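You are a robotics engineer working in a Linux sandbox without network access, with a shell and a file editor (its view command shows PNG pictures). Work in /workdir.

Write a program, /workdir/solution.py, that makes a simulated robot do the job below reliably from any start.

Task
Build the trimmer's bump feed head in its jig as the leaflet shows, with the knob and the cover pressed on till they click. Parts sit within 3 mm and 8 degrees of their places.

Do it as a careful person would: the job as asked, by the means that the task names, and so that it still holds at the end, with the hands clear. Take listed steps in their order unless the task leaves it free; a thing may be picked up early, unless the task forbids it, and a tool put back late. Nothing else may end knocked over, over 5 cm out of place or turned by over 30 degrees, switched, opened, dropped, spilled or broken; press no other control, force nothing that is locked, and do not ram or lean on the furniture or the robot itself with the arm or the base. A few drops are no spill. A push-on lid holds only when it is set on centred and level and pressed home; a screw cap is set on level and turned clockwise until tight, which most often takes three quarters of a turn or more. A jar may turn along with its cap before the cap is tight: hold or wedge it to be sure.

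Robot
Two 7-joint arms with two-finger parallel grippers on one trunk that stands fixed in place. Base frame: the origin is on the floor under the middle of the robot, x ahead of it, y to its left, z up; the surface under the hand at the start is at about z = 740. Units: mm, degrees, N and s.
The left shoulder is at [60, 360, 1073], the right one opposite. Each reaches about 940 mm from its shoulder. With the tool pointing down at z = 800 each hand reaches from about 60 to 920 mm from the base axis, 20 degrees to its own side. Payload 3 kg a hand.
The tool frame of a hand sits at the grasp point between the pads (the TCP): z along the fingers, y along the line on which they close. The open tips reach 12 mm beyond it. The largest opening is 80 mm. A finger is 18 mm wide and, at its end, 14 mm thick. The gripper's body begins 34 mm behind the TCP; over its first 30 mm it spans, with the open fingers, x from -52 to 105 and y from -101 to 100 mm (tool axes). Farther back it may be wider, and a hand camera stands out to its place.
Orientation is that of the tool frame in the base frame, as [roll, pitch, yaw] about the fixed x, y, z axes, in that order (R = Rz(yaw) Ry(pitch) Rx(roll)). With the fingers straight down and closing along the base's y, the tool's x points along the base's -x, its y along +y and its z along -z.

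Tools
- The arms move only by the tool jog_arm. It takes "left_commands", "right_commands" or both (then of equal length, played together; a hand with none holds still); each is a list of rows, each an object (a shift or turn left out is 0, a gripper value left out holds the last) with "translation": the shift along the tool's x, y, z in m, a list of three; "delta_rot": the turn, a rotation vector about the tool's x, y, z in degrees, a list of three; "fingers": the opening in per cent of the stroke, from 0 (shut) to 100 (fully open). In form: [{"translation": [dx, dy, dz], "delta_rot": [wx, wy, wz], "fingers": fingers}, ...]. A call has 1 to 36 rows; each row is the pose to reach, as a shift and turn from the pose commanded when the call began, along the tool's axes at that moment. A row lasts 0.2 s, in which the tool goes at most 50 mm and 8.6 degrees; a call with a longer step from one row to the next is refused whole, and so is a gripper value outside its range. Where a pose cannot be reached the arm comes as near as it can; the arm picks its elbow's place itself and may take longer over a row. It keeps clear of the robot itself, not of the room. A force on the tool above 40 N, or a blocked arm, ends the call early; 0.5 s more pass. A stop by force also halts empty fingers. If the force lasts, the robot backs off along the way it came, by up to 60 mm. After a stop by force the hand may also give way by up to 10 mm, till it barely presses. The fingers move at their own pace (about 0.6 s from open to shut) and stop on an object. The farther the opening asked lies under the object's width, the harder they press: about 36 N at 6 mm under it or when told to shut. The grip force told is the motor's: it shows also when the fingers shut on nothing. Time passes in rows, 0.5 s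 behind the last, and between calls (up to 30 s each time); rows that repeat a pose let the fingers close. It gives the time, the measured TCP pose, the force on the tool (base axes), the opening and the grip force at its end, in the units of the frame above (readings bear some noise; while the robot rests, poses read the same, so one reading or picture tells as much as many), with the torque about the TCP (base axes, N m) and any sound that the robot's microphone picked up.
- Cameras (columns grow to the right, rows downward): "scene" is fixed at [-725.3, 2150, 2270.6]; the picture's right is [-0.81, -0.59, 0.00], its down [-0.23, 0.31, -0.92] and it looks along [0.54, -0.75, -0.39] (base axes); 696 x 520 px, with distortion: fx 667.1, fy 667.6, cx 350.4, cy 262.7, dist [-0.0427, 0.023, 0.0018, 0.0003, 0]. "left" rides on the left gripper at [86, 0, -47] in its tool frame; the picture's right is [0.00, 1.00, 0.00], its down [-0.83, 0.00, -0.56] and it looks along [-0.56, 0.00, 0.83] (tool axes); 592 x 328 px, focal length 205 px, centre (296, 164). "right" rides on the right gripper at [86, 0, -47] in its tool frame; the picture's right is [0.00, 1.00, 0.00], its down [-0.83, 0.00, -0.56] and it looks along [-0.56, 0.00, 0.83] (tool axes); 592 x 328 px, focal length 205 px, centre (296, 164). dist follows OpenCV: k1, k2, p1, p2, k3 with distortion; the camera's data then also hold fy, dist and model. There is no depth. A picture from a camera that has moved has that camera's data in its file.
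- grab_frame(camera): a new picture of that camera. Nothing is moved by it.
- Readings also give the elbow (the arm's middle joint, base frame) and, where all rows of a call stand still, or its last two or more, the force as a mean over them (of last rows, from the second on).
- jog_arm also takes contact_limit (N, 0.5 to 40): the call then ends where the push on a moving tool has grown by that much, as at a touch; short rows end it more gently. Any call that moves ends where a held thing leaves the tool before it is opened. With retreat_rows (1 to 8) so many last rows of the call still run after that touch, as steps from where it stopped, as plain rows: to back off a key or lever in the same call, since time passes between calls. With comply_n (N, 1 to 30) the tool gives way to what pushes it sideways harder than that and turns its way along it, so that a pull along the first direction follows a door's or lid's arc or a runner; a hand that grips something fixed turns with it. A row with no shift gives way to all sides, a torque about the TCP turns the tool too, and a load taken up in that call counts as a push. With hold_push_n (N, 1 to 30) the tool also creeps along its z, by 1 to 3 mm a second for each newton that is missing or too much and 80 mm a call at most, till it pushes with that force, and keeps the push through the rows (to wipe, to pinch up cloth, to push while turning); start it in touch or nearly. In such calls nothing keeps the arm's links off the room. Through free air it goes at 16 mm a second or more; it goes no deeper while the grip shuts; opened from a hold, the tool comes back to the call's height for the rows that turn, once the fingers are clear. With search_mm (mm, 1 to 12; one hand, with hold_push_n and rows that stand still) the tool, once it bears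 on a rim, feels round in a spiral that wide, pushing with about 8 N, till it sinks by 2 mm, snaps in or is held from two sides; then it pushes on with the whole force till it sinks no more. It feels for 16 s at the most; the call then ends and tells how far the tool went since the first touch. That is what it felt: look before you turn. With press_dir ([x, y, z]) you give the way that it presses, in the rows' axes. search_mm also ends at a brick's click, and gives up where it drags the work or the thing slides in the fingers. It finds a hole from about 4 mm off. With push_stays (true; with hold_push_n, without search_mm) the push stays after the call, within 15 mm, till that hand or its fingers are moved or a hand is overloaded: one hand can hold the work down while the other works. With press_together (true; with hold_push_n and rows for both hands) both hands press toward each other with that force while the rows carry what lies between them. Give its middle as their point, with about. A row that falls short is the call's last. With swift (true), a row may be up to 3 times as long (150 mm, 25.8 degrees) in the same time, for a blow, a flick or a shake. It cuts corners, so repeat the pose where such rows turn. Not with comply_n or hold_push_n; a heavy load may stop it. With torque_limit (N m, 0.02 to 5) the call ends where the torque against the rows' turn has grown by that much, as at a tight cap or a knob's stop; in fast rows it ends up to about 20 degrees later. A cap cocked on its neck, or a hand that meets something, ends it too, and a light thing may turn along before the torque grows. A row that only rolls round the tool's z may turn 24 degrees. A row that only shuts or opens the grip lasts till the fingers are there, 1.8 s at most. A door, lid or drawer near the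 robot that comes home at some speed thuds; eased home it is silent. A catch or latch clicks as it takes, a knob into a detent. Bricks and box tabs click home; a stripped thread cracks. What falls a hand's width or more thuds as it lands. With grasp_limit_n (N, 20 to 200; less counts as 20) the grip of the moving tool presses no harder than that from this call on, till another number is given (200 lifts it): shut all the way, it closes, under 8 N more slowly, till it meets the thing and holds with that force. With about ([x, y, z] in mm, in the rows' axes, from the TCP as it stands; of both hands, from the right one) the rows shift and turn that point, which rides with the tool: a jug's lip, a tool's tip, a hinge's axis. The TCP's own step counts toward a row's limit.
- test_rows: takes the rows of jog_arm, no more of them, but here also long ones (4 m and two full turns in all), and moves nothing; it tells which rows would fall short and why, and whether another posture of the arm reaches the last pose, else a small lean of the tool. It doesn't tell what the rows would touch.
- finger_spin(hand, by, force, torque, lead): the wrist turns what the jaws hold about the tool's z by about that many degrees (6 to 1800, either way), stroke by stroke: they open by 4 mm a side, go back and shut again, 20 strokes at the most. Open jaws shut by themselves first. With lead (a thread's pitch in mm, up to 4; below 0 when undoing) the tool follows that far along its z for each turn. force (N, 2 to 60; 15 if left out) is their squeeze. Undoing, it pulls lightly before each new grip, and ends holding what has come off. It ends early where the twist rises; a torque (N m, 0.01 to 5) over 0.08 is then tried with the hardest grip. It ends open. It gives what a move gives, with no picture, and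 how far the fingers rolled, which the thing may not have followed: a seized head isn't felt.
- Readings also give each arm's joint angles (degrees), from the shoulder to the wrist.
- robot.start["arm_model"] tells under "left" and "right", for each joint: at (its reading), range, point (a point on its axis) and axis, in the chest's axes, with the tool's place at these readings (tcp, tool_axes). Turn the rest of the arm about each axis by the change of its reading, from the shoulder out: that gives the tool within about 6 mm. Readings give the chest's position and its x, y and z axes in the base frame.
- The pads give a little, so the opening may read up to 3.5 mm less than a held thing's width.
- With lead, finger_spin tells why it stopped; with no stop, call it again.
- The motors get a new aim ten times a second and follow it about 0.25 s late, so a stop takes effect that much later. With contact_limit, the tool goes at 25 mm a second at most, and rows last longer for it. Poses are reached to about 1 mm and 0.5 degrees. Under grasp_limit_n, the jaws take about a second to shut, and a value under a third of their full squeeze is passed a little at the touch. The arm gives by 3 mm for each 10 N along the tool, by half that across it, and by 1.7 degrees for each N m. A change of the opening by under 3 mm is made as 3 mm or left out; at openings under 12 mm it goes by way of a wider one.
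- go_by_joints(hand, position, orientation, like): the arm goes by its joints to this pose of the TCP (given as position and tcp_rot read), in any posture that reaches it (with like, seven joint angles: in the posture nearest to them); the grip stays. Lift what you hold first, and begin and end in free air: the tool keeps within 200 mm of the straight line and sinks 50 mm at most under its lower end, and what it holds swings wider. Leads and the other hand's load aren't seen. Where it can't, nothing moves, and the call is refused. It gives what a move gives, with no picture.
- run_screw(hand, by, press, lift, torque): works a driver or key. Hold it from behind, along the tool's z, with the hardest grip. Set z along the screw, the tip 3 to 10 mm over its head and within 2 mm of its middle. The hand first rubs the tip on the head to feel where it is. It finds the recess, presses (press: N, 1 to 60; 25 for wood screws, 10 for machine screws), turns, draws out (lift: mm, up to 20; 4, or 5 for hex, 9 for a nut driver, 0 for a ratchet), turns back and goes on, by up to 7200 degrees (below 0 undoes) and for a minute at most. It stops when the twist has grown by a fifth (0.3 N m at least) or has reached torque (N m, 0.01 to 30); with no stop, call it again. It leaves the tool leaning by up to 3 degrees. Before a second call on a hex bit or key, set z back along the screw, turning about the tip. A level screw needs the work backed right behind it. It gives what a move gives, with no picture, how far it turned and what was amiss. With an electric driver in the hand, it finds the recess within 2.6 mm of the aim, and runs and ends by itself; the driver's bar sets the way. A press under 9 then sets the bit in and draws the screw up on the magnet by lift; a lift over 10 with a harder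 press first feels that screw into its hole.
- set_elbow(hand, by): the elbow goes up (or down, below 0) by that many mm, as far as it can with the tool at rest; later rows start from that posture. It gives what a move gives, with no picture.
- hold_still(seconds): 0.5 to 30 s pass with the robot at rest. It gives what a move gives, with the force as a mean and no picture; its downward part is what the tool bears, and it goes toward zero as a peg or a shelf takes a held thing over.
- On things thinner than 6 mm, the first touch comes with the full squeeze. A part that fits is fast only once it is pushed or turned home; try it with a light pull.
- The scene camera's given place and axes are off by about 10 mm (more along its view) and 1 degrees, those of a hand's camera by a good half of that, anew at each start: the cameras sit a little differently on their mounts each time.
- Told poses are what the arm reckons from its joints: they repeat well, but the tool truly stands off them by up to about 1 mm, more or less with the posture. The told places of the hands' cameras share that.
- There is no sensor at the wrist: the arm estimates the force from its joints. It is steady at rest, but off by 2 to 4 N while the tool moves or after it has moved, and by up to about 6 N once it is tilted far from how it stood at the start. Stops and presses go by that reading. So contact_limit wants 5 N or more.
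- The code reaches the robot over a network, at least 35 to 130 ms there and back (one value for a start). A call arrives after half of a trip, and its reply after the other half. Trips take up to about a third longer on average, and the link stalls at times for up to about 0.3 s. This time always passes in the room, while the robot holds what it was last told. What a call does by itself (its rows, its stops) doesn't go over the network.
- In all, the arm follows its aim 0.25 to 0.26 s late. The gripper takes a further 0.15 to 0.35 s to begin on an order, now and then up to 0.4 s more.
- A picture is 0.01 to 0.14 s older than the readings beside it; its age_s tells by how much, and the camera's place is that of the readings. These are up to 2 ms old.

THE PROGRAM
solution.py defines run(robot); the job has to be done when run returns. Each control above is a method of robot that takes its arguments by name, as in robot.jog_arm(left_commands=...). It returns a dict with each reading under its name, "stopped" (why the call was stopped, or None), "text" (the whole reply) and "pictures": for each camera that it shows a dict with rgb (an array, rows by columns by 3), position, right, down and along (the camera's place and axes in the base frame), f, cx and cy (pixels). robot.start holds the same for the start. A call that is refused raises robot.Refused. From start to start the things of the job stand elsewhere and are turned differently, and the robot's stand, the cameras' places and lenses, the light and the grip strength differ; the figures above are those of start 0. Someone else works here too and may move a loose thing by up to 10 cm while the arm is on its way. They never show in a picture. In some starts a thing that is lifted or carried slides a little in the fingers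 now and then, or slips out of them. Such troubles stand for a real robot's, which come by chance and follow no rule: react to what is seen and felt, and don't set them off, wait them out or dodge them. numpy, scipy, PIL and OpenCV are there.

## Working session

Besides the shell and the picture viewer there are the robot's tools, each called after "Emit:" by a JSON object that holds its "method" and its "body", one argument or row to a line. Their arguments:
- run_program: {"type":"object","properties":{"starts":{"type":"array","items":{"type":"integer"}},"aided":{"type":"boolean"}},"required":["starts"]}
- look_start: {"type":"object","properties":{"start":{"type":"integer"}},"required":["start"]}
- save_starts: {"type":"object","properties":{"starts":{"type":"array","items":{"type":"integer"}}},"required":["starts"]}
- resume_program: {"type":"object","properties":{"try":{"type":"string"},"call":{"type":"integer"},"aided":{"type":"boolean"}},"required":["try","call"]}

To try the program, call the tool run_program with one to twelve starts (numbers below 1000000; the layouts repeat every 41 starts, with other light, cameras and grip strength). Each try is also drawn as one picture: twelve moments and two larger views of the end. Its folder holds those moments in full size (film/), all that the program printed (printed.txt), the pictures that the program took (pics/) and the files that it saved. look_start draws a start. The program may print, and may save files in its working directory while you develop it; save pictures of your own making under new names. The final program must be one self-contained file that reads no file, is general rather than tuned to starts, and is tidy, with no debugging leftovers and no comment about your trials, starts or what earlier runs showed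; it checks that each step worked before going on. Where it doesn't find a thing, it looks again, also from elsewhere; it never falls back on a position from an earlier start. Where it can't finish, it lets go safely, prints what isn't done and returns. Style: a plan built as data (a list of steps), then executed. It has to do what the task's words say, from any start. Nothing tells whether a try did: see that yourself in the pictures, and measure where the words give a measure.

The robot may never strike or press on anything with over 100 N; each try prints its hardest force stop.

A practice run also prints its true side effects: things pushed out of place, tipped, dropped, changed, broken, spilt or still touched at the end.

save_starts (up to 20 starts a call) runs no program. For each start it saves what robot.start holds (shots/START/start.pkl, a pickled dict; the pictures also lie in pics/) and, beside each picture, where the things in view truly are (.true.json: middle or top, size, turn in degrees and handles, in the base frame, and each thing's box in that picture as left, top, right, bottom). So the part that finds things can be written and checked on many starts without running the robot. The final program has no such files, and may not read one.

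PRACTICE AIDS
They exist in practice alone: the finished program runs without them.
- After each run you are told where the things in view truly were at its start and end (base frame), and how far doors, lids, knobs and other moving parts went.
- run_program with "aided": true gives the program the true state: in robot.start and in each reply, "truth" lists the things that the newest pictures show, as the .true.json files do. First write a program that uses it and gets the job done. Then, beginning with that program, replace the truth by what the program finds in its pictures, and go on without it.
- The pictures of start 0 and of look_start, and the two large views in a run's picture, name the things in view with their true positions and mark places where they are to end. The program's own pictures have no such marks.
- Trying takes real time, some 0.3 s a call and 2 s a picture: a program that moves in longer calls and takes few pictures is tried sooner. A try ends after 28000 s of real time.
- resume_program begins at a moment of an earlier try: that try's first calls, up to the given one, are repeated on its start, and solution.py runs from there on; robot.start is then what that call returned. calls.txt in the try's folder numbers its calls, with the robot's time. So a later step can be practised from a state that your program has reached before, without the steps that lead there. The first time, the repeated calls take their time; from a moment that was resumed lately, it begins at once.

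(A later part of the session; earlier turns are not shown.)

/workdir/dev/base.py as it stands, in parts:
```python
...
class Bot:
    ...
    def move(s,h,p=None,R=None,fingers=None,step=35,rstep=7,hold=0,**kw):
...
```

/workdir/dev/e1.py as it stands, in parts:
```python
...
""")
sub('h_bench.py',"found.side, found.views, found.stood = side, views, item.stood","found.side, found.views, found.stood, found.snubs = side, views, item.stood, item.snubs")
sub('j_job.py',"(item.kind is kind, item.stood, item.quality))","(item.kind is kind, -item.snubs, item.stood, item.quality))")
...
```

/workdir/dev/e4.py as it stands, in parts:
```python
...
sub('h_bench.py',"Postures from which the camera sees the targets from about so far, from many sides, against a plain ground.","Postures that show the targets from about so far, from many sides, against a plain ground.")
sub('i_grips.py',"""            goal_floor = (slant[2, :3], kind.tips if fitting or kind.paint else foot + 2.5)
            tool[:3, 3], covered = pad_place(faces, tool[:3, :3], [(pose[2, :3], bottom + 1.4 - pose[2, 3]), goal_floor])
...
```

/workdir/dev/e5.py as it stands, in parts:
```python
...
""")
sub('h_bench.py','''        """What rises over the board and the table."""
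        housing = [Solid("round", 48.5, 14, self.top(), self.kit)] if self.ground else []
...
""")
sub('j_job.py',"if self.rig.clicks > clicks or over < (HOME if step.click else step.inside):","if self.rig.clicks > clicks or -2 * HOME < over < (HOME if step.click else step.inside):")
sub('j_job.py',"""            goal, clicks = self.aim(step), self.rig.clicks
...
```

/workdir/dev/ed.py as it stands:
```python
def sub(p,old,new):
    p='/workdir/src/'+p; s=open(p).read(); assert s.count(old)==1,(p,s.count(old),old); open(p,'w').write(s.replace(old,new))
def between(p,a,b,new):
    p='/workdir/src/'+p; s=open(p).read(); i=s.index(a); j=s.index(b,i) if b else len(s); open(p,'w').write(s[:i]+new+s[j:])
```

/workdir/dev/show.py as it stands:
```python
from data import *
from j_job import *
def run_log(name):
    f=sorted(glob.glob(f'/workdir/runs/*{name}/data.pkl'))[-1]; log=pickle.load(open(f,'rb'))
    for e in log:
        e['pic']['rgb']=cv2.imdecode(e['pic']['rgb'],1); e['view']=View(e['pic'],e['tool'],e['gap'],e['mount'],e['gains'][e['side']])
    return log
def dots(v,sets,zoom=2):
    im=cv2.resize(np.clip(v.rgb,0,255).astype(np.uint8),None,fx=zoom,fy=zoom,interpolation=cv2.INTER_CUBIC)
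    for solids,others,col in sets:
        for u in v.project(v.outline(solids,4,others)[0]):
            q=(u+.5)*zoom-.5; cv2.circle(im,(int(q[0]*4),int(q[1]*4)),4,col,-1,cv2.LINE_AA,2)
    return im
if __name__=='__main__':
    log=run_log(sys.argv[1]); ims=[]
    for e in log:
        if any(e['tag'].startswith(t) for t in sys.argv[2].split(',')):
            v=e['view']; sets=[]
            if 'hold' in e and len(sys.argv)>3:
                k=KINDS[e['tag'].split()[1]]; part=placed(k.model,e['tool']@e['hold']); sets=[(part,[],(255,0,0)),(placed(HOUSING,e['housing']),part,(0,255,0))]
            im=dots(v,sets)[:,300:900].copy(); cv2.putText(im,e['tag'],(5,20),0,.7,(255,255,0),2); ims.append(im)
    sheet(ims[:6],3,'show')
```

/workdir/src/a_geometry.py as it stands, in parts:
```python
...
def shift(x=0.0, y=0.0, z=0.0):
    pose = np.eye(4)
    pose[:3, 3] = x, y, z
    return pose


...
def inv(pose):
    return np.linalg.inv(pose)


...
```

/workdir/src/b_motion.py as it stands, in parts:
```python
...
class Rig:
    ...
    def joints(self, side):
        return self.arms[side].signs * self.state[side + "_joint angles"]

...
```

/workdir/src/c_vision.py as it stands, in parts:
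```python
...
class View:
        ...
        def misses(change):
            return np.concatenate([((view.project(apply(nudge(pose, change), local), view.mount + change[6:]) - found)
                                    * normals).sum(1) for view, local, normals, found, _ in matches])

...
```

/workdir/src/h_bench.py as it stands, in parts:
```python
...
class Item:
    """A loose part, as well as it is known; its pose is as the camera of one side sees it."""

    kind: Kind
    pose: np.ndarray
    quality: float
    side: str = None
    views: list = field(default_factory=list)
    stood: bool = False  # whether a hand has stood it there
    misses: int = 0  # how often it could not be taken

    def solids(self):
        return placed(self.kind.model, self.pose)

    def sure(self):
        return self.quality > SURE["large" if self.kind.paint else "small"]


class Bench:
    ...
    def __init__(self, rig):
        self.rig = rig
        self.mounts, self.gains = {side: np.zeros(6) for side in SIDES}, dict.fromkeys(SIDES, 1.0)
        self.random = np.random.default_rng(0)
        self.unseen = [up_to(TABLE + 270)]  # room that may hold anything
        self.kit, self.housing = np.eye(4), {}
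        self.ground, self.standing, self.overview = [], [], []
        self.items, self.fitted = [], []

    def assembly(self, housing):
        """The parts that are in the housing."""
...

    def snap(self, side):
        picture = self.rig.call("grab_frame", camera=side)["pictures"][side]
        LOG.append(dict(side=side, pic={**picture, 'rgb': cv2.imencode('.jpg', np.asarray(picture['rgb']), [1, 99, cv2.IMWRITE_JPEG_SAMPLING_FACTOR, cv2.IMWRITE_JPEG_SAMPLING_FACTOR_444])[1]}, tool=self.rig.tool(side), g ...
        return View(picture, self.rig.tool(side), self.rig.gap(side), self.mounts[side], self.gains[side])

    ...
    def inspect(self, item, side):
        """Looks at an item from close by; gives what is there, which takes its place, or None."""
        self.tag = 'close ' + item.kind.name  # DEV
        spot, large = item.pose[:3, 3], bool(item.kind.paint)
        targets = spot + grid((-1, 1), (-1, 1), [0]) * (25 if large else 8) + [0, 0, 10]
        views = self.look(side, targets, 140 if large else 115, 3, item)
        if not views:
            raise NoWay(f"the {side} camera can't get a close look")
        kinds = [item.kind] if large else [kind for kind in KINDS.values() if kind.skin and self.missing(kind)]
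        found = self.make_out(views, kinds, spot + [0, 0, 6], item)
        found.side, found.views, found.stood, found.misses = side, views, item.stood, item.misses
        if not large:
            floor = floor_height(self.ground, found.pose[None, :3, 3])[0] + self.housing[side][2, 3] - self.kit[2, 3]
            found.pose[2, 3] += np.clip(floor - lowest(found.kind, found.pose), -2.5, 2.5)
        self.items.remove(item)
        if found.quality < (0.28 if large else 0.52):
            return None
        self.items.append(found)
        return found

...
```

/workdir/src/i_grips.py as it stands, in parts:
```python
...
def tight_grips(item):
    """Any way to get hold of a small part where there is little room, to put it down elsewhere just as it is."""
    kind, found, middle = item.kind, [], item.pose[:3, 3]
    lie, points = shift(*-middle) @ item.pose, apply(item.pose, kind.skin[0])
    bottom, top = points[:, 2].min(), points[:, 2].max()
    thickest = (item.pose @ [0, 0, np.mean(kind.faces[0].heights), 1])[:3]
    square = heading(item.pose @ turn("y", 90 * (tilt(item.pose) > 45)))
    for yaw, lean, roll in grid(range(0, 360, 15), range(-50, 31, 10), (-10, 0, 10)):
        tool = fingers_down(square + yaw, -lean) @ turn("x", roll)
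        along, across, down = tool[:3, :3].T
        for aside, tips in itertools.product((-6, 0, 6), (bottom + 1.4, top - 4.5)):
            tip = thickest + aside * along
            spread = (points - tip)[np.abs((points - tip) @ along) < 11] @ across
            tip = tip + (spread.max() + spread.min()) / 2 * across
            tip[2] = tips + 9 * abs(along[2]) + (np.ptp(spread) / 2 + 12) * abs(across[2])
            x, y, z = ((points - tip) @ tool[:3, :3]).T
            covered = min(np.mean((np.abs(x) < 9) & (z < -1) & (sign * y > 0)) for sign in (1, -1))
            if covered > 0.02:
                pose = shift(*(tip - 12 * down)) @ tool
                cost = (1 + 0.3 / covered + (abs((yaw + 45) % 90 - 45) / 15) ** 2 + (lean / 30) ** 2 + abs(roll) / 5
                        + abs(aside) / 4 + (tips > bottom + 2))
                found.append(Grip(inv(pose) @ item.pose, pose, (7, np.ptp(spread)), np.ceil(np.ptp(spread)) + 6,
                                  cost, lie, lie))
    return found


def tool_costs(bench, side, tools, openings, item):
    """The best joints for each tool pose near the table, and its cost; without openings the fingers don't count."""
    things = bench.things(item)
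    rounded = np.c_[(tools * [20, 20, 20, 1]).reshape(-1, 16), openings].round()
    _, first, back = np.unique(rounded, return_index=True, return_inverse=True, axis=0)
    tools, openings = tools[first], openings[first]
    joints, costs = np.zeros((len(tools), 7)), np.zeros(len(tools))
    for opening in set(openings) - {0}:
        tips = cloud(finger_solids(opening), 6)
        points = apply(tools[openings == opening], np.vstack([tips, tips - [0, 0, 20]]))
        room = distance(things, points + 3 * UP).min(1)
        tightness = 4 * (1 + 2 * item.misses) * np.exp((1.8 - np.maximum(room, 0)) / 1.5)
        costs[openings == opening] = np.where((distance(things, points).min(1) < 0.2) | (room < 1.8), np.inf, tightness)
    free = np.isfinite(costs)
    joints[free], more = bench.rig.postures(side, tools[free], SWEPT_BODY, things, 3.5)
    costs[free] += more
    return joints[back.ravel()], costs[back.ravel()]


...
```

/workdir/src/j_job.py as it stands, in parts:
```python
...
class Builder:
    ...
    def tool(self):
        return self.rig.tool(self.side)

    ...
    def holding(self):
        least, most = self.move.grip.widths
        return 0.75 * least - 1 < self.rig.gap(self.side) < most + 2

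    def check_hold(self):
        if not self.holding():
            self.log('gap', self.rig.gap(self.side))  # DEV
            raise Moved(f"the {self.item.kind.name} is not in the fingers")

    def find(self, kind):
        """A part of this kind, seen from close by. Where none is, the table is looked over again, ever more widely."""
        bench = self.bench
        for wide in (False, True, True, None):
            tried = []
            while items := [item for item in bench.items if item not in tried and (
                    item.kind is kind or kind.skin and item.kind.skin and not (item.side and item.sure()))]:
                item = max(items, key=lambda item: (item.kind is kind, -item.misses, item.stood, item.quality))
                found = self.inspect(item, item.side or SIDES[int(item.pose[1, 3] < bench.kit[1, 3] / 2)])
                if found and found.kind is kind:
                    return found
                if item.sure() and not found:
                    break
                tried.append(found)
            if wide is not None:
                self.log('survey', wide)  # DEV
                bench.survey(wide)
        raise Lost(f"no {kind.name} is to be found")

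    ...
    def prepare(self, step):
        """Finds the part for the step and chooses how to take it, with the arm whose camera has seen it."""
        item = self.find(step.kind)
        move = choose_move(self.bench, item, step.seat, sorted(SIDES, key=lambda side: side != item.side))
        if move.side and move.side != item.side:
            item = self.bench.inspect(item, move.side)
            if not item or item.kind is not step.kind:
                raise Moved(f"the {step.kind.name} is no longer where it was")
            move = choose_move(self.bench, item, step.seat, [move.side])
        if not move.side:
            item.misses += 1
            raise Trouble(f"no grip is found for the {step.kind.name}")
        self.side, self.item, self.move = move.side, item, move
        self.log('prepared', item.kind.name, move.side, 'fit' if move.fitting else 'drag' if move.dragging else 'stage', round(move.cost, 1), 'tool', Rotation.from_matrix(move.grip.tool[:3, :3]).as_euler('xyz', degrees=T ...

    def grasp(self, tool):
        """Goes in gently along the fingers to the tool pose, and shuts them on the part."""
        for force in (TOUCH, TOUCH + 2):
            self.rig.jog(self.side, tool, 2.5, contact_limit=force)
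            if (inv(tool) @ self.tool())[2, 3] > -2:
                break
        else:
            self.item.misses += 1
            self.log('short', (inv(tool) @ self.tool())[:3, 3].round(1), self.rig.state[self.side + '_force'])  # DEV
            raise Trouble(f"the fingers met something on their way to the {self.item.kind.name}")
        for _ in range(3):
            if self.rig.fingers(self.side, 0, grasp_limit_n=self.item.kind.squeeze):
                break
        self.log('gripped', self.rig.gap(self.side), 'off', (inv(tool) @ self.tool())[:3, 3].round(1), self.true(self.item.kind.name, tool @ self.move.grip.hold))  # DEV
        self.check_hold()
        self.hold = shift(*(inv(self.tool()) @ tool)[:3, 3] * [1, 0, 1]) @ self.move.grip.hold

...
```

```bash
cd /workdir && cat src/g_parts.py | head -120
```

```text
from f_finding import *  # DEV


# ---------------------------------------------------------------- finding the parts

def foreignness(view):
    return ramp(view.tint(*FOREIGN), 0.02, 0.1)


def purpleness(view):
    return ramp(view.tint(*FOREIGN), 0.24, 0.34)


def greyness(view):
    return foreignness(view) * (1 - purpleness(view))


def darkness(view):
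    return greyness(view) * ramp(view.rgb.mean(2), 140, 80)


@dataclass
class Faces:
    """Two opposite faces by which a part is held."""

    yaws: tuple  # the directions of the line between them
    width: float
    half: float  # half their breadth
    heights: tuple
    slant: float = 0  # so held, the part may be let go with this much tilt, and settles upright


@dataclass(eq=False)
class Kind:
    """A kind of part: how it looks and how it is held."""

    name: str
    model: list
    period: int  # the turn about its axis after which it is the same again; 0 if it is round
    faces: list  # it is fitted by the first of these
    tips: float  # how low the fingertips may reach while it is fitted
    squeeze: float
    count: int = 1
    flips: tuple = (np.eye(4),)  # turns that leave it the same, end for end
    paint: object = None  # a large part's colour,
    disc: tuple = ()  # and the radii between which it shows
    skin: tuple = ()  # a metal part's surface,
    blur: float = 0.5
    wire: tuple = ()  # its coils,
    rests: tuple = ()  # and the ways it rests on a level top: a pose, and the yaws to try


ALL_ROUND = range(0, 180, 15)
END_FOR_END = (np.eye(4), turn("y", 180))
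KINDS = {kind.name: kind for kind in (
    Kind("cover", COVER, 180, [Faces(yaws, 55.6, 2, (2.8, 13.7)) for yaws in ((90, 75, 105, 60, 120), ALL_ROUND)],
         4.2, 22, paint=purpleness, disc=(25, 45)),
    Kind("spool", SPOOL, 0, [Faces(ALL_ROUND, 34, 2, (4.1, 18.2))], 6.2, 40, paint=darkness, disc=(0, 34)),
    Kind("knob", KNOB, 0, [Faces(ALL_ROUND, 43.8, 2, (-10.4, 8.9))], -4.5, 45, paint=greyness, disc=(0, 20)),
    Kind("bolt", BOLT, 60, [Faces((30, 90, 150), 13, 3.7, (5.5, 16)), Faces((0, 60, 120), 14.5, 2, (5.5, 16), 2)],
         10, 30, skin=skin(BOLT, 0.7),
         rests=((shift(z=16), range(0, 60, 20)), (shift(z=6) @ turn("x", 83), range(0, 360, 20)))),
    Kind("eyelet", EYELET, 180, [Faces((90,), 8.3, 9, (-9, 9), 24), Faces((0,), 18, 4.1, (-9, 9), 15)], 0, 30,
         count=2, flips=END_FOR_END, skin=skin(EYELET[:3], 0.5), blur=0.4,
         rests=((shift(z=9), range(0, 180, 15)), (shift(z=9) @ turn("y", 90), range(0, 180, 15)),
                (shift(z=4.15) @ turn("x", 90), range(0, 180, 18)))),
    Kind("spring", SPRING, 0, [Faces(ALL_ROUND, 25, 2, (-13, 13), 20)], 0, 25, flips=END_FOR_END,
         skin=skin([Solid("round", 12.2, -12.8, 12.8, bore=11.2)], 1.0), blur=1.3,
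         wire=join([Solid("round", 11.6, z - 2.4, z + 2.4).edges(2) for z in (-9.6, 0, 9.6)]),
         rests=((shift(z=13), (0,)), (shift(z=12.5) @ turn("x", 90), range(0, 180, 20)))))}


def lowest(kind, pose):
    return apply(pose, cloud(kind.model, 3))[:, 2].min()


def highest(kind, pose):
    return apply(pose, cloud(kind.model, 3))[:, 2].max()


def floor_height(ground, points):
    """The height of the ground's highest top under each point."""
    heights = np.full(points.shape[:-1], TABLE)
    for solid in ground:
        level = points * [1, 1, 0] + solid.pose[:3, 3] * [0, 0, 1]
        heights = np.where(solid.distance(level) < 0, np.maximum(heights, solid.pose[2, 3] + solid.half), heights)
    return heights


def layers(views, paint, known, table, heights, step):
    """Cells in level layers over the table (its outline), and how surely the views show this paint in each."""
    xs, ys = (np.arange(low, high, step) for low, high in zip(table.min(0), table.max(0)))
    cells = np.array([chart(np.eye(4), xs, ys, TABLE + z) for z in heights], np.float32)
    total = count = 0
    for view in views:
        free = ~view.covered(known, 3)
        weight = np.minimum(260 ** 2 / ((cells - np.float32(view.eye())) ** 2).sum(-1), 1.5)
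        values = lookup(np.dstack([paint(view) * free, free]), view.project(cells))
        total, count = total + weight * values[..., 0], count + weight * values[..., 1]
    return cells, np.float32(total / (count + 0.4)) * within(table, cells[0])


def peaks(cells, match, least, apart, count):
    found = []
    while match.max() > least and len(found) < count:
        found.append(cells.reshape(-1, 3)[match.argmax()].astype(float))
        match.ndim > 1 and print('   peak', round(float(match.max()), 2), found[-1].round())  # DEV
        match[np.linalg.norm((cells - found[-1])[..., :2], axis=-1) < apart] = 0
    return found


def spot_large(views, kind, known, table):
    """Places with a disc of this part's size and colour, the clearest first."""
    step = 3
    cells, maps = layers(views, kind.paint, known, table, range(16, 58, 6), step)
    radius = np.linalg.norm(chart(np.eye(4), span(66, step), span(66, step), 0), axis=2)
    inside = (radius >= kind.disc[0]) & (radius < kind.disc[1])
    rim = (radius > kind.disc[1] + 6) & (radius < kind.disc[1] + 18)
    match = np.array([cv2.filter2D(layer, -1, np.float32(inside / inside.sum() - rim / rim.sum())) for layer in maps])
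    return peaks(cells, match, 0.2, 50, 3)
```

```bash
cd /workdir/dev && python3 show.py 032_start2017 "close bolt,confirm bolt" && grep -n "prepared\|gripped\|put down\|let go\|move " ../runs/032_start2017/log.txt | sed -n 1,90p | cut -c1-200 | grep -v "inf"
```

```text
34:   move right 10 16.8
35:[81 t146] prepared bolt right stage 16.8 tool [180.   0. 141.] TRUE-est [ 0.7  0.2 -0.1] yaw -134.0 tilt 83 (est yaw -129.0 tilt 83.0)
37:[87 t166] gripped 0.0 off [-0.   1.2 -3. ] TRUE-est [ 1.7  0.2 -0.1] yaw -129.0 tilt 90 (est yaw -129.0 tilt 83.0)
64:   move right 10 16.9
65:[129 t257] prepared bolt right stage 16.9 tool [-180.    0.  143.] TRUE-est [ 0.8  0.  -0.1] yaw -133.0 tilt 83 (est yaw -126.8 tilt 83.0)
67:[135 t275] gripped 0.0 off [-0.7 -0.4 -3. ] TRUE-est [ 0.6 -0.8 -0.1] yaw -127.0 tilt 90 (est yaw -126.8 tilt 83.0)
95:   move right 10 16.8
96:[177 t362] prepared bolt right stage 16.8 tool [180.   0. 144.] TRUE-est [ 1.1  0.5 -0.1] yaw -131.0 tilt 83 (est yaw -125.5 tilt 83.0)
98:[184 t382] gripped 0.7 off [-0.4  0.3 -2.8] TRUE-est [ 1.1  0.5 -0.1] yaw -125.0 tilt 90 (est yaw -125.5 tilt 83.0)
127:   move right 10 16.8
128:[227 t477] prepared bolt right stage 16.8 tool [180.   0. 145.] TRUE-est [ 0.7  0.1 -0.1] yaw -130.0 tilt 83 (est yaw -124.5 tilt 83.0)
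130:[234 t498] gripped 0.0 off [-0.4  0.7 -2.9] TRUE-est [ 0.5  0.1 -0.1] yaw -124.0 tilt 90 (est yaw -124.5 tilt 83.0)
157:   move right 10 16.8
158:[277 t587] prepared bolt right stage 16.8 tool [180.   0. 147.] TRUE-est [ 0.3  0.5 -0.1] yaw -127.0 tilt 84 (est yaw -123.3 tilt 83.0)
160:[283 t604] gripped 0.0 off [-0.5 -0.2 -2.8] TRUE-est [ 1.3  0.5 -0.1] yaw -122.0 tilt 90 (est yaw -123.3 tilt 83.0)
210:   move right 10 16.0
211:[370 t787] prepared bolt right stage 16.0 tool [-180.    0. -118.] TRUE-est [ 0.8  0.8 -0.1] yaw 49.0 tilt 83 (est yaw -133.2 tilt 83.0)
213:[376 t804] gripped 31.8 off [ 0.1 -0.  -0.4] TRUE-est [ 0.8  0.8 -0.1] yaw 50.0 tilt 83 (est yaw -133.2 tilt 83.0)
214:[380 t812] put down 0.0 TRUE-est [ 0.3 -0.3  0.2] yaw -41.0 tilt 83 (est yaw 136.8 tilt 83.0)
215:[382 t815] let go TRUE-est [ 0.3 -0.3  0.2] yaw -41.0 tilt 83 (est yaw 136.8 tilt 83.0)
219:   move right 4 7.8
220:[388 t822] prepared bolt right stage 7.8 tool [-180.  -48. -133.] TRUE-est [ 0.3  0.4 -0.1] yaw -41.0 tilt 83 (est yaw 136.8 tilt 83.0)
222:[396 t838] gripped 14.1 off [-0.3  0.4  0.3] TRUE-est [ 0.3  0.4 -0.1] yaw -38.0 tilt 83 (est yaw 136.8 tilt 83.0)
223:[400 t848] put down -0.2 TRUE-est [-0.7 -0.3  0. ] yaw 90.0 tilt 0 (est yaw -120.0 tilt 0.0)
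224:[402 t850] let go TRUE-est [-0.7 -0.3  0. ] yaw 90.0 tilt 0 (est yaw -120.0 tilt 0.0)
226:   move right 0 2.1
227:[408 t858] prepared bolt right fit 2.1 tool [180.   0. 120.] TRUE-est [ 0.2 -0.  -0.3] yaw 90.0 tilt 0 (est yaw 0.0 tilt 0.0)
229:[414 t871] gripped 11.8 off [ 0.3  0.2 -0.3] TRUE-est [ 0.2 -0.  -0.3] yaw 90.0 tilt 1 (est yaw 0.0 tilt 0.0)
237:   move right 0 1.9
238:[433 t902] prepared eyelet right fit 1.9 tool [180.   0. -42.] TRUE-est [ 0.8  0.3 -0.3] yaw -132.0 tilt 0 (est yaw 138.5 tilt 0.0)
240:[439 t914] gripped 7.8 off [ 0.1 -0.1  0.2] TRUE-est [ 0.8  0.3 -0.3] yaw -131.0 tilt 0 (est yaw 138.5 tilt 0.0)
250:   move left 4 10.2
251:[460 t948] prepared eyelet left stage 10.2 tool [ 180.   25. -178.] TRUE-est [-0.7 -1.3  0. ] yaw -88.0 tilt 90 (est yaw 2.3 tilt 90.0)
253:[466 t962] gripped 7.8 off [-0.5  0.2  0.3] TRUE-est [-0.7  0.5  0. ] yaw -88.0 tilt 90 (est yaw -177.7 tilt 90.0)
254:[471 t970] put down -1.2 TRUE-est [ 0.3 -0.3 -0.3] yaw -150.0 tilt 18 (est yaw -60.0 tilt 18.0)
255:[473 t973] let go TRUE-est [ 2.3 -3.3 -2.3] yaw -150.0 tilt 0 (est yaw -60.0 tilt 0.0)
257:   move left 0 1.6
258:[479 t980] prepared eyelet left fit 1.6 tool [180.   0. 120.] TRUE-est [-0.7 -1.1  0. ] yaw -150.0 tilt 0 (est yaw 120.0 tilt 0.0)
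260:[485 t992] gripped 7.8 off [-0.6  0.1 -0.5] TRUE-est [ 0.5 -1.1  0. ] yaw -150.0 tilt 0 (est yaw 120.0 tilt 0.0)
268:   move left 0 0.9
269:[505 t1019] prepared spring left fit 0.9 tool [180.   0. 151.] TRUE-est [-1.  -1.8  0. ] yaw -35.0 tilt 0 (est yaw 1.0 tilt 0.0)
271:[511 t1031] gripped 23.7 off [ 0.6  0.7 -0.4] TRUE-est [0.  0.2 0. ] yaw -37.0 tilt 0 (est yaw 1.0 tilt 0.0)
279:   move left 0 1.0
280:[530 t1058] prepared spool left fit 1.0 tool [161.   0.  -0.] TRUE-est [-0.5 -1.   0.2] yaw -43.0 tilt 19 (est yaw -0.0 tilt 18.7)
282:[536 t1068] gripped 32.9 off [ 0.1  0.7 -0.3] TRUE-est [-0.4 -1.1  0. ] yaw -43.0 tilt 19 (est yaw -0.0 tilt 18.7)
290:   move right 0 1.2
291:[558 t1104] prepared knob right fit 1.2 tool [ 180.   -0. -165.] TRUE-est [ 1.1  0.4 -0.2] yaw -84.0 tilt 0 (est yaw 0.0 tilt 0.4)
293:[564 t1116] gripped 42.5 off [-0.4 -0.3  0.3] TRUE-est [ 1.1 -0.5  0.6] yaw -84.0 tilt 0 (est yaw 0.0 tilt 0.4)
303:   move right 0 1.8
304:[583 t1143] prepared cover right fit 1.8 tool [-176.    7. -146.] TRUE-est [ 1.   0.3 -1. ] yaw 93.0 tilt 8 (est yaw 3.5 tilt 8.2)
306:[589 t1154] gripped 52.5 off [-0.4  0.2 -0.6] TRUE-est [ 1.   0.3 -1. ] yaw 93.0 tilt 9 (est yaw 3.5 tilt 8.2)
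```

View /workdir/pics/show.png

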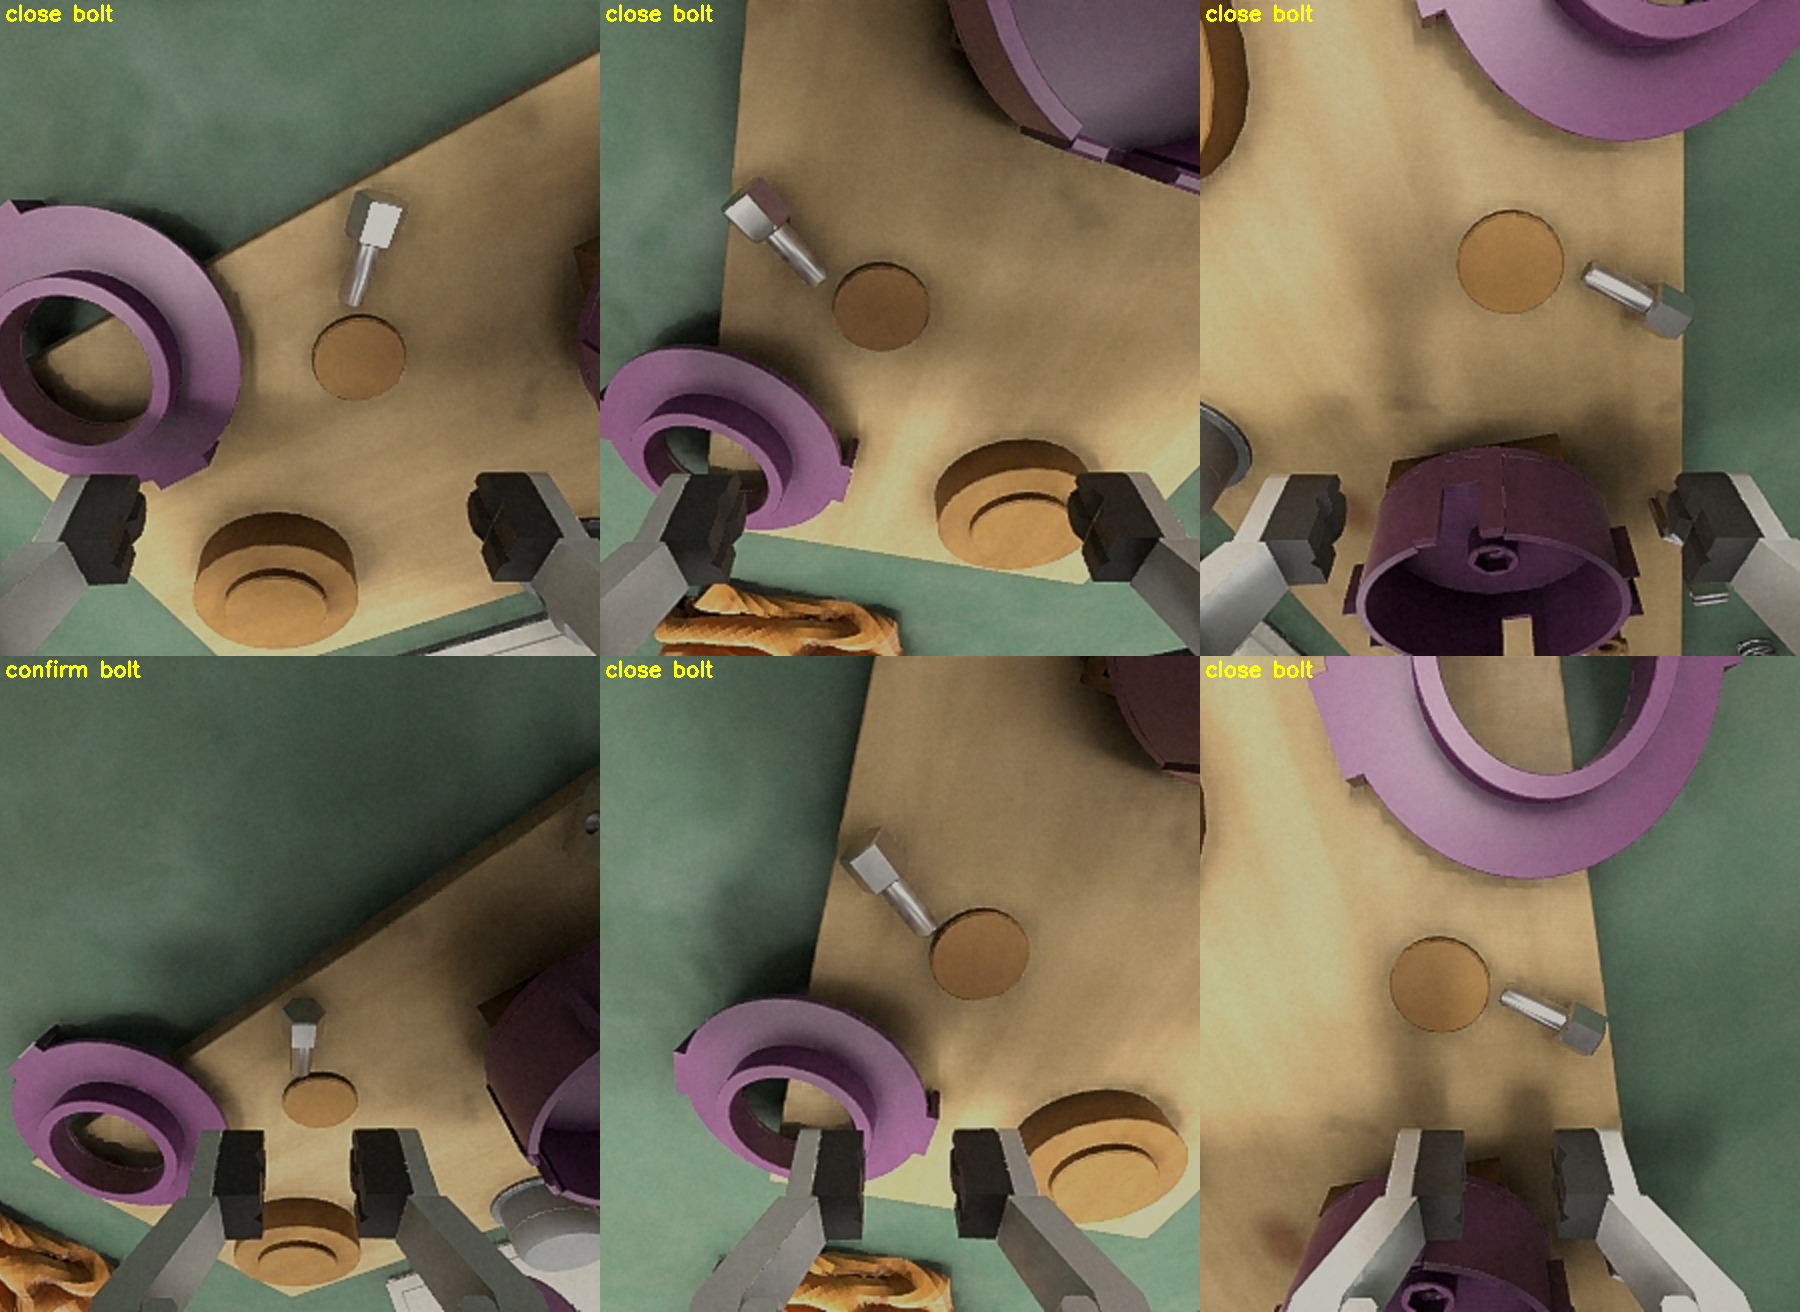

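```bash
cd /workdir/dev && python3 - <<'E'
from ed import *
sub('i_grips.py','''itertools.product((-6, 0, 6), (bottom + 1.4, top - 4.5)):''','''itertools.product((-6, 0, 6), (bottom + 1.4, (bottom + top) / 2 - 3, top - 4.5)):''')
sub('i_grips.py','''            if covered > 0.02:
''','''            widths = [np.ptp(np.r_[0, y[(np.abs(x) < 9) & (z < depth)]]) for depth in (-2.5, 2)]
            if covered > 0.02 and widths[1] < widths[0] + 1.2:  # the tips would ride up a part that widens past them
''')
sub('i_grips.py','''        tightness = 4 * (1 + 2 * item.misses) * np.exp''','''        tightness = 4 * (1 + 2 * bench.misses(item)) * np.exp''')
sub('i_grips.py','''    free = np.isfinite(costs)
    joints[free], more''','''    for missed in bench.missed:
        costs += 6 * np.exp(-np.linalg.norm((tools - missed) * [15, 15, 15, 1], axis=(1, 2)) / 6)
    free = np.isfinite(costs)
    joints[free], more''')
sub('h_bench.py','''    misses: int = 0  # how often it could not be taken
''','')
sub('h_bench.py','''        self.items, self.fitted = [], []
''','''        self.items, self.fitted = [], []
        self.missed = []  # the poses at which a part could not be taken
''')
sub('h_bench.py','''    def snap(self, side):''','''    def misses(self, item):
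        return sum(np.linalg.norm((pose - item.pose)[:2, 3]) < 25 for pose in self.missed)

    def snap(self, side):''')
sub('h_bench.py','''found.side, found.views, found.stood, found.misses = side, views, item.stood, item.misses''','''found.side, found.views, found.stood = side, views, item.stood''')
sub('j_job.py','''-item.misses, item.stood''','''-bench.misses(item), item.stood''')
sub('j_job.py','''        if not move.side:
            item.misses += 1
''','''        if not move.side:
            self.bench.missed.append(item.pose)
''')
sub('j_job.py','''            self.item.misses += 1
''','''            self.bench.missed.append(tool)
''')
sub('j_job.py','''        self.check_hold()
        self.hold = shift(*(inv(self.tool())''','''        if not self.holding():
            self.bench.missed.append(tool)
        self.check_hold()
        self.hold = shift(*(inv(self.tool())''')
E
grep -n "misses" ../src/*; cat t_grips.py | head -50; sed -n '/===== put the spring/,/===== press the knob/p' ../runs/032_start2009/log.txt | cut -c1-200 | grep -v "peak\|made out\|move "; sed -n '/===== press the cover/,$p' ../runs/032_start2009/log.txt | cut -c1-250 | grep -v "peak\|made out\|move "
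```

```text
../src/c_vision.py:176:        def misses(change):
../src/c_vision.py:180:        missed, clearness = misses(np.zeros(12)), np.concatenate([match[-1] for match in matches])
../src/c_vision.py:181:        rates = np.array([(misses(0.01 * axis) - missed) / 0.01 for axis in np.eye(12)[free]])
../src/h_bench.py:68:    def misses(self, item):
../src/i_grips.py:125:        tightness = 4 * (1 + 2 * bench.misses(item)) * np.exp((1.8 - np.maximum(room, 0)) / 1.5)
../src/j_job.py:103:                item = max(items, key=lambda item: (item.kind is kind, -bench.misses(item), item.stood, item.quality))
from fake import *
from i_grips import *
import json,glob,data
def truth(s):
    th={}
    for f in glob.glob(f'/workdir/shots/{s}/pics/*.true.json'):
        for t in json.load(open(f))['things']: th[(t['name'],tuple(t['centre']))]=t
    return list(th.values())
LEAF={}
for s in data.good():
    L=data.truths(data.load(s))['leaflet']; LEAF[s%41]=L
def part_pose(t):
    if 'bolt' in t['name'] and t['tilt']>45: return shift(*t['centre'])@turn('z',90+{178:178,-134:140,-177:-177,-94:0}[int(t['yaw'])])@turn('x',83)
    n=t['name'].split()[-1]; c=shift(*t['centre']); h=t['foot_top_z'][1]-t['foot_top_z'][0]
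    if n in('bolt','spring') and t['tilt']>45: return c@turn('z',t['yaw']+(0 if n=='spring' else 0))@turn('x',t['tilt'])
    if n=='eyelet' and t['tilt']==90: return c@turn('z',t['yaw']+90)@(turn('y',90) if h>15 else turn('x',90))
    return c@turn('z',t['yaw']+90)@turn('x',t['tilt'] if t['tilt']<45 else 0)
def bench_for(s):
    rig=fake(s); b=Bench(rig); T=truth(s); H=[t for t in T if 'housing' in t['name']][0]
    b.kit=shift(*H['centre'][:2],740)@turn('z',H['yaw']+90); b.housing={x:b.kit for x in SIDES}; b.ground=placed(BOARD+FIXTURES,b.kit); b.unseen=[]
    L=LEAF.get(s) or next((t for t in T if 'leaflet' in t['name']),None)
    b.leaflet=shift(*L['centre'][:2],740)@turn('z',L['yaw']+90)@shift(-96.5) if L else b.kit@shift(170,10)
    b.standing=placed(LEAFLET,b.leaflet)+[Solid('box',np.maximum(np.array([98,130])-i,50),0,h,b.kit@shift(0,-440)) for i,h in((0,65),(25,100),(45,132))]
    b.items=[Item(KINDS[n],part_pose(t),1.) for t in T for n in [t['name'].split()[-1]] if n in KINDS]
    for side in SIDES:
        q,c=rig.postures(side,(shift(*PARKING[side][0])@fingers_down())[None],hand_cloud(80),[]); setq(rig,side,q[0])
    return b
SEAT=dict(bolt=shift(z=31),eyelet=shift(0,44.5,49),spring=shift(z=43),spool=shift(z=51.5),knob=shift(z=68.7),cover=shift(z=57.3))
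import h_bench,i_grips
h_bench.top_map=lambda v,a,b,c:(np.ones(c.shape[:-1]),0)
i_grips.print=lambda *a:None
def lean(T): return round(np.degrees(np.arctan2(T[2,0],-T[2,2])))
if __name__=='__main__':
  for s in map(int,sys.argv[1:]):
    b=bench_for(s); out=[]
    for n in SEAT:
        for it in [i for i in b.items if i.kind.name==n]:
            t0=time.time(); it.side='left' if it.pose[1,3]>b.kit[1,3]/2 else 'right'; sides=sorted(SIDES,key=lambda x:x!=it.side); txt=n
            for _ in range(3):
              try:
                m=choose_move(b,it,SEAT[n],sides)
                if not m.side: raise Trouble
                txt+=f" {m.side[0]}{'F' if m.fitting else 'S'} c{m.cost:.1f} l{lean(m.grip.tool)}"
                if m.fitting: break
                txt+=f"{'' if m.grip.rest is not m.grip.slant else ' TIGHT%.1f'%m.grip.cost}>{lean(m.goal@inv(m.grip.hold))} r{tilt(m.grip.slant):.0f} @{m.goal[:3,3].round().astype(int)}"
                it.pose=m.goal@inv(m.grip.slant)@m.grip.rest; it.stood=True; it.side=m.side; sides=sorted(SIDES,key=lambda x:x!=it.side)
              except Trouble as e: txt+=' NONE!!!'; break
            out.append(txt+f" {time.time()-t0:.0f}s") if 'S' in txt or 'NONE' in txt or m.cost>6 else 0; b.items.remove(it)
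    print(s,' | '.join(out),flush=True)
[210 t390] ===== put the spring over the boss
[216 t395] prepared spring left stage 9.5 tool [180. -48. -57.] TRUE-est [-0.9  1.8 -0.4] yaw -147.0 tilt 90 (est yaw 33.2 tilt 90.0)
   confirm 1.0 0.72
[223 t409] gripped 23.7 off [-0.5  0.2  0.3] TRUE-est [-1.1  0.8 -0.4] yaw -147.0 tilt 90 (est yaw -146.8 tilt 90.0)
[229 t422] put down -1.7 TRUE-est [-1.  -0.2  0.2] yaw 166.0 tilt 15 (est yaw -120.0 tilt 15.0)
[231 t425] let go TRUE-est [ 1.  -1.2 -2.8] yaw 165.0 tilt 0 (est yaw -120.0 tilt 0.0)
[238 t434] prepared spring left fit 0.9 tool [180.   0. -43.] TRUE-est [-1.4  1.8  0. ] yaw 165.0 tilt 0 (est yaw 2.2 tilt 0.0)
   confirm 1.0 0.91
[244 t447] gripped 24.1 off [ 0.3 -0.3  0.5] TRUE-est [-1.4  1.8  0. ] yaw 165.0 tilt 0 (est yaw 2.2 tilt 0.0)
[249 t457] in hand -1.4 TRUE-est [ 1.1  2.1 -0.8] yaw 38.0 tilt 0 (est yaw -120.3 tilt 0.0)
housing [-0.  -0.1  0. ] 1.3 0.49
[249 t457]     TRUE-est [-1.1  1.7  0.2] yaw -89.0 tilt 0 (est yaw 1.3 tilt 0.0)
[251 t460]    sunk 9.2 off [-0.5  0.5] TRUE-est [1.2 1.6 0.9] yaw 34.0 tilt 9 (est yaw -118.4 tilt 0.0)
[252 t478]    felt None
[253 t479]    sunk -1.5 off [-0.2  0.1] TRUE-est [1.  1.9 1.6] yaw 32.0 tilt 0 (est yaw -118.5 tilt 0.1)
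[258 t487] pressed 0.6 TRUE-est [-3.1  2.7  0.1] yaw 32.0 tilt 0 (est yaw -118.7 tilt 0.0)
[259 t489] ===== put the spool in
[265 t494] prepared spool left fit 1.0 tool [-180.   -0. -165.] TRUE-est [-0.8  1.6 -0.3] yaw 118.0 tilt 0 (est yaw -0.0 tilt 0.2)
   confirm 0.61
[271 t503] gripped 32.6 off [-0.1 -0.2 -0.1] TRUE-est [-0.8 -0.4  0.7] yaw 117.0 tilt 0 (est yaw -0.0 tilt 0.2)
[276 t512] in hand [ 2.3  0.7 -0.6] [ 0.  0. -0.] 0.49 TRUE-est [-0.9  1.1 -0.3] yaw -101.0 tilt 1 (est yaw 141.6 tilt 0.3)
housing [-2.8  1.3  0. ] -1.2 0.47
[276 t512]     TRUE-est [-1.2  1.5  0.2] yaw -90.0 tilt 0 (est yaw 0.1 tilt 0.0)
[278 t516]    sunk 19.5 off [-0.9  0.3] TRUE-est [-0.8  1.3  0.2] yaw -102.0 tilt 0 (est yaw 139.8 tilt 0.1)
[279 t527]    felt stopped in row 3 (left hand): it sank and bears again, or is held from two sides; the commanded pose
[280 t528]    sunk 0.7 off [-0.1  0.1] TRUE-est [-1.4  1.2 -0.1] yaw -103.0 tilt 1 (est yaw 139.8 tilt 0.4)
[285 t536] pressed 0.7 TRUE-est [0.8 1.5 0.6] yaw -103.0 tilt 0 (est yaw 140.1 tilt 0.0)
[286 t537] ===== press the knob on
[317 t595] ===== press the cover on
[324 t606] prepared cover right fit 1.7 tool [-180.   -0. -150.] TRUE-est [-0.1  0.8 -0.7] yaw -90.0 tilt 0 (est yaw 0.1 tilt 0.3)
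   confirm 0.5
[330 t618] gripped 52.5 off [0.4 0.5 0.4] TRUE-est [-0.1  1.8  0.2] yaw -90.0 tilt 0 (est yaw 0.1 tilt 0.3)
[334 t622] in hand [-0.4  0.4 -0.3] [0.  0.  2.6] 0.43 TRUE-est [-0.3  0.8 -0.5] yaw -92.0 tilt 0 (est yaw -2.5 tilt 0.1)
housing [0.4 0.6 0. ] 0.1 0.44
[334 t622]     TRUE-est [-0.2  0.8 -0.3] yaw -90.0 tilt 0 (est yaw 0.1 tilt 0.0)
[336 t628]    sunk 2.6 off [0.6 0.2] TRUE-est [-0.8  0.6 -0.6] yaw -90.0 tilt 0 (est yaw -0.1 tilt 0.1)
      HEARD jog_arm ['heard: snap']
      STOPPED jog_arm stopped in row 12 (right hand): the force on the tool passed its limit at 50 N (the readings are from after the stop); the commanded pose is now the measured one
[337 t631] pushed -0.6 1 TRUE-est [-0.2  0.8  1. ] yaw -90.0 tilt 0 (est yaw 0.1 tilt 0.0)
[342 t639] pressed 0.3 TRUE-est [-0.2  0.8  1. ] yaw -90.0 tilt 0 (est yaw 0.1 tilt 0.0)
[345 t644] end
```

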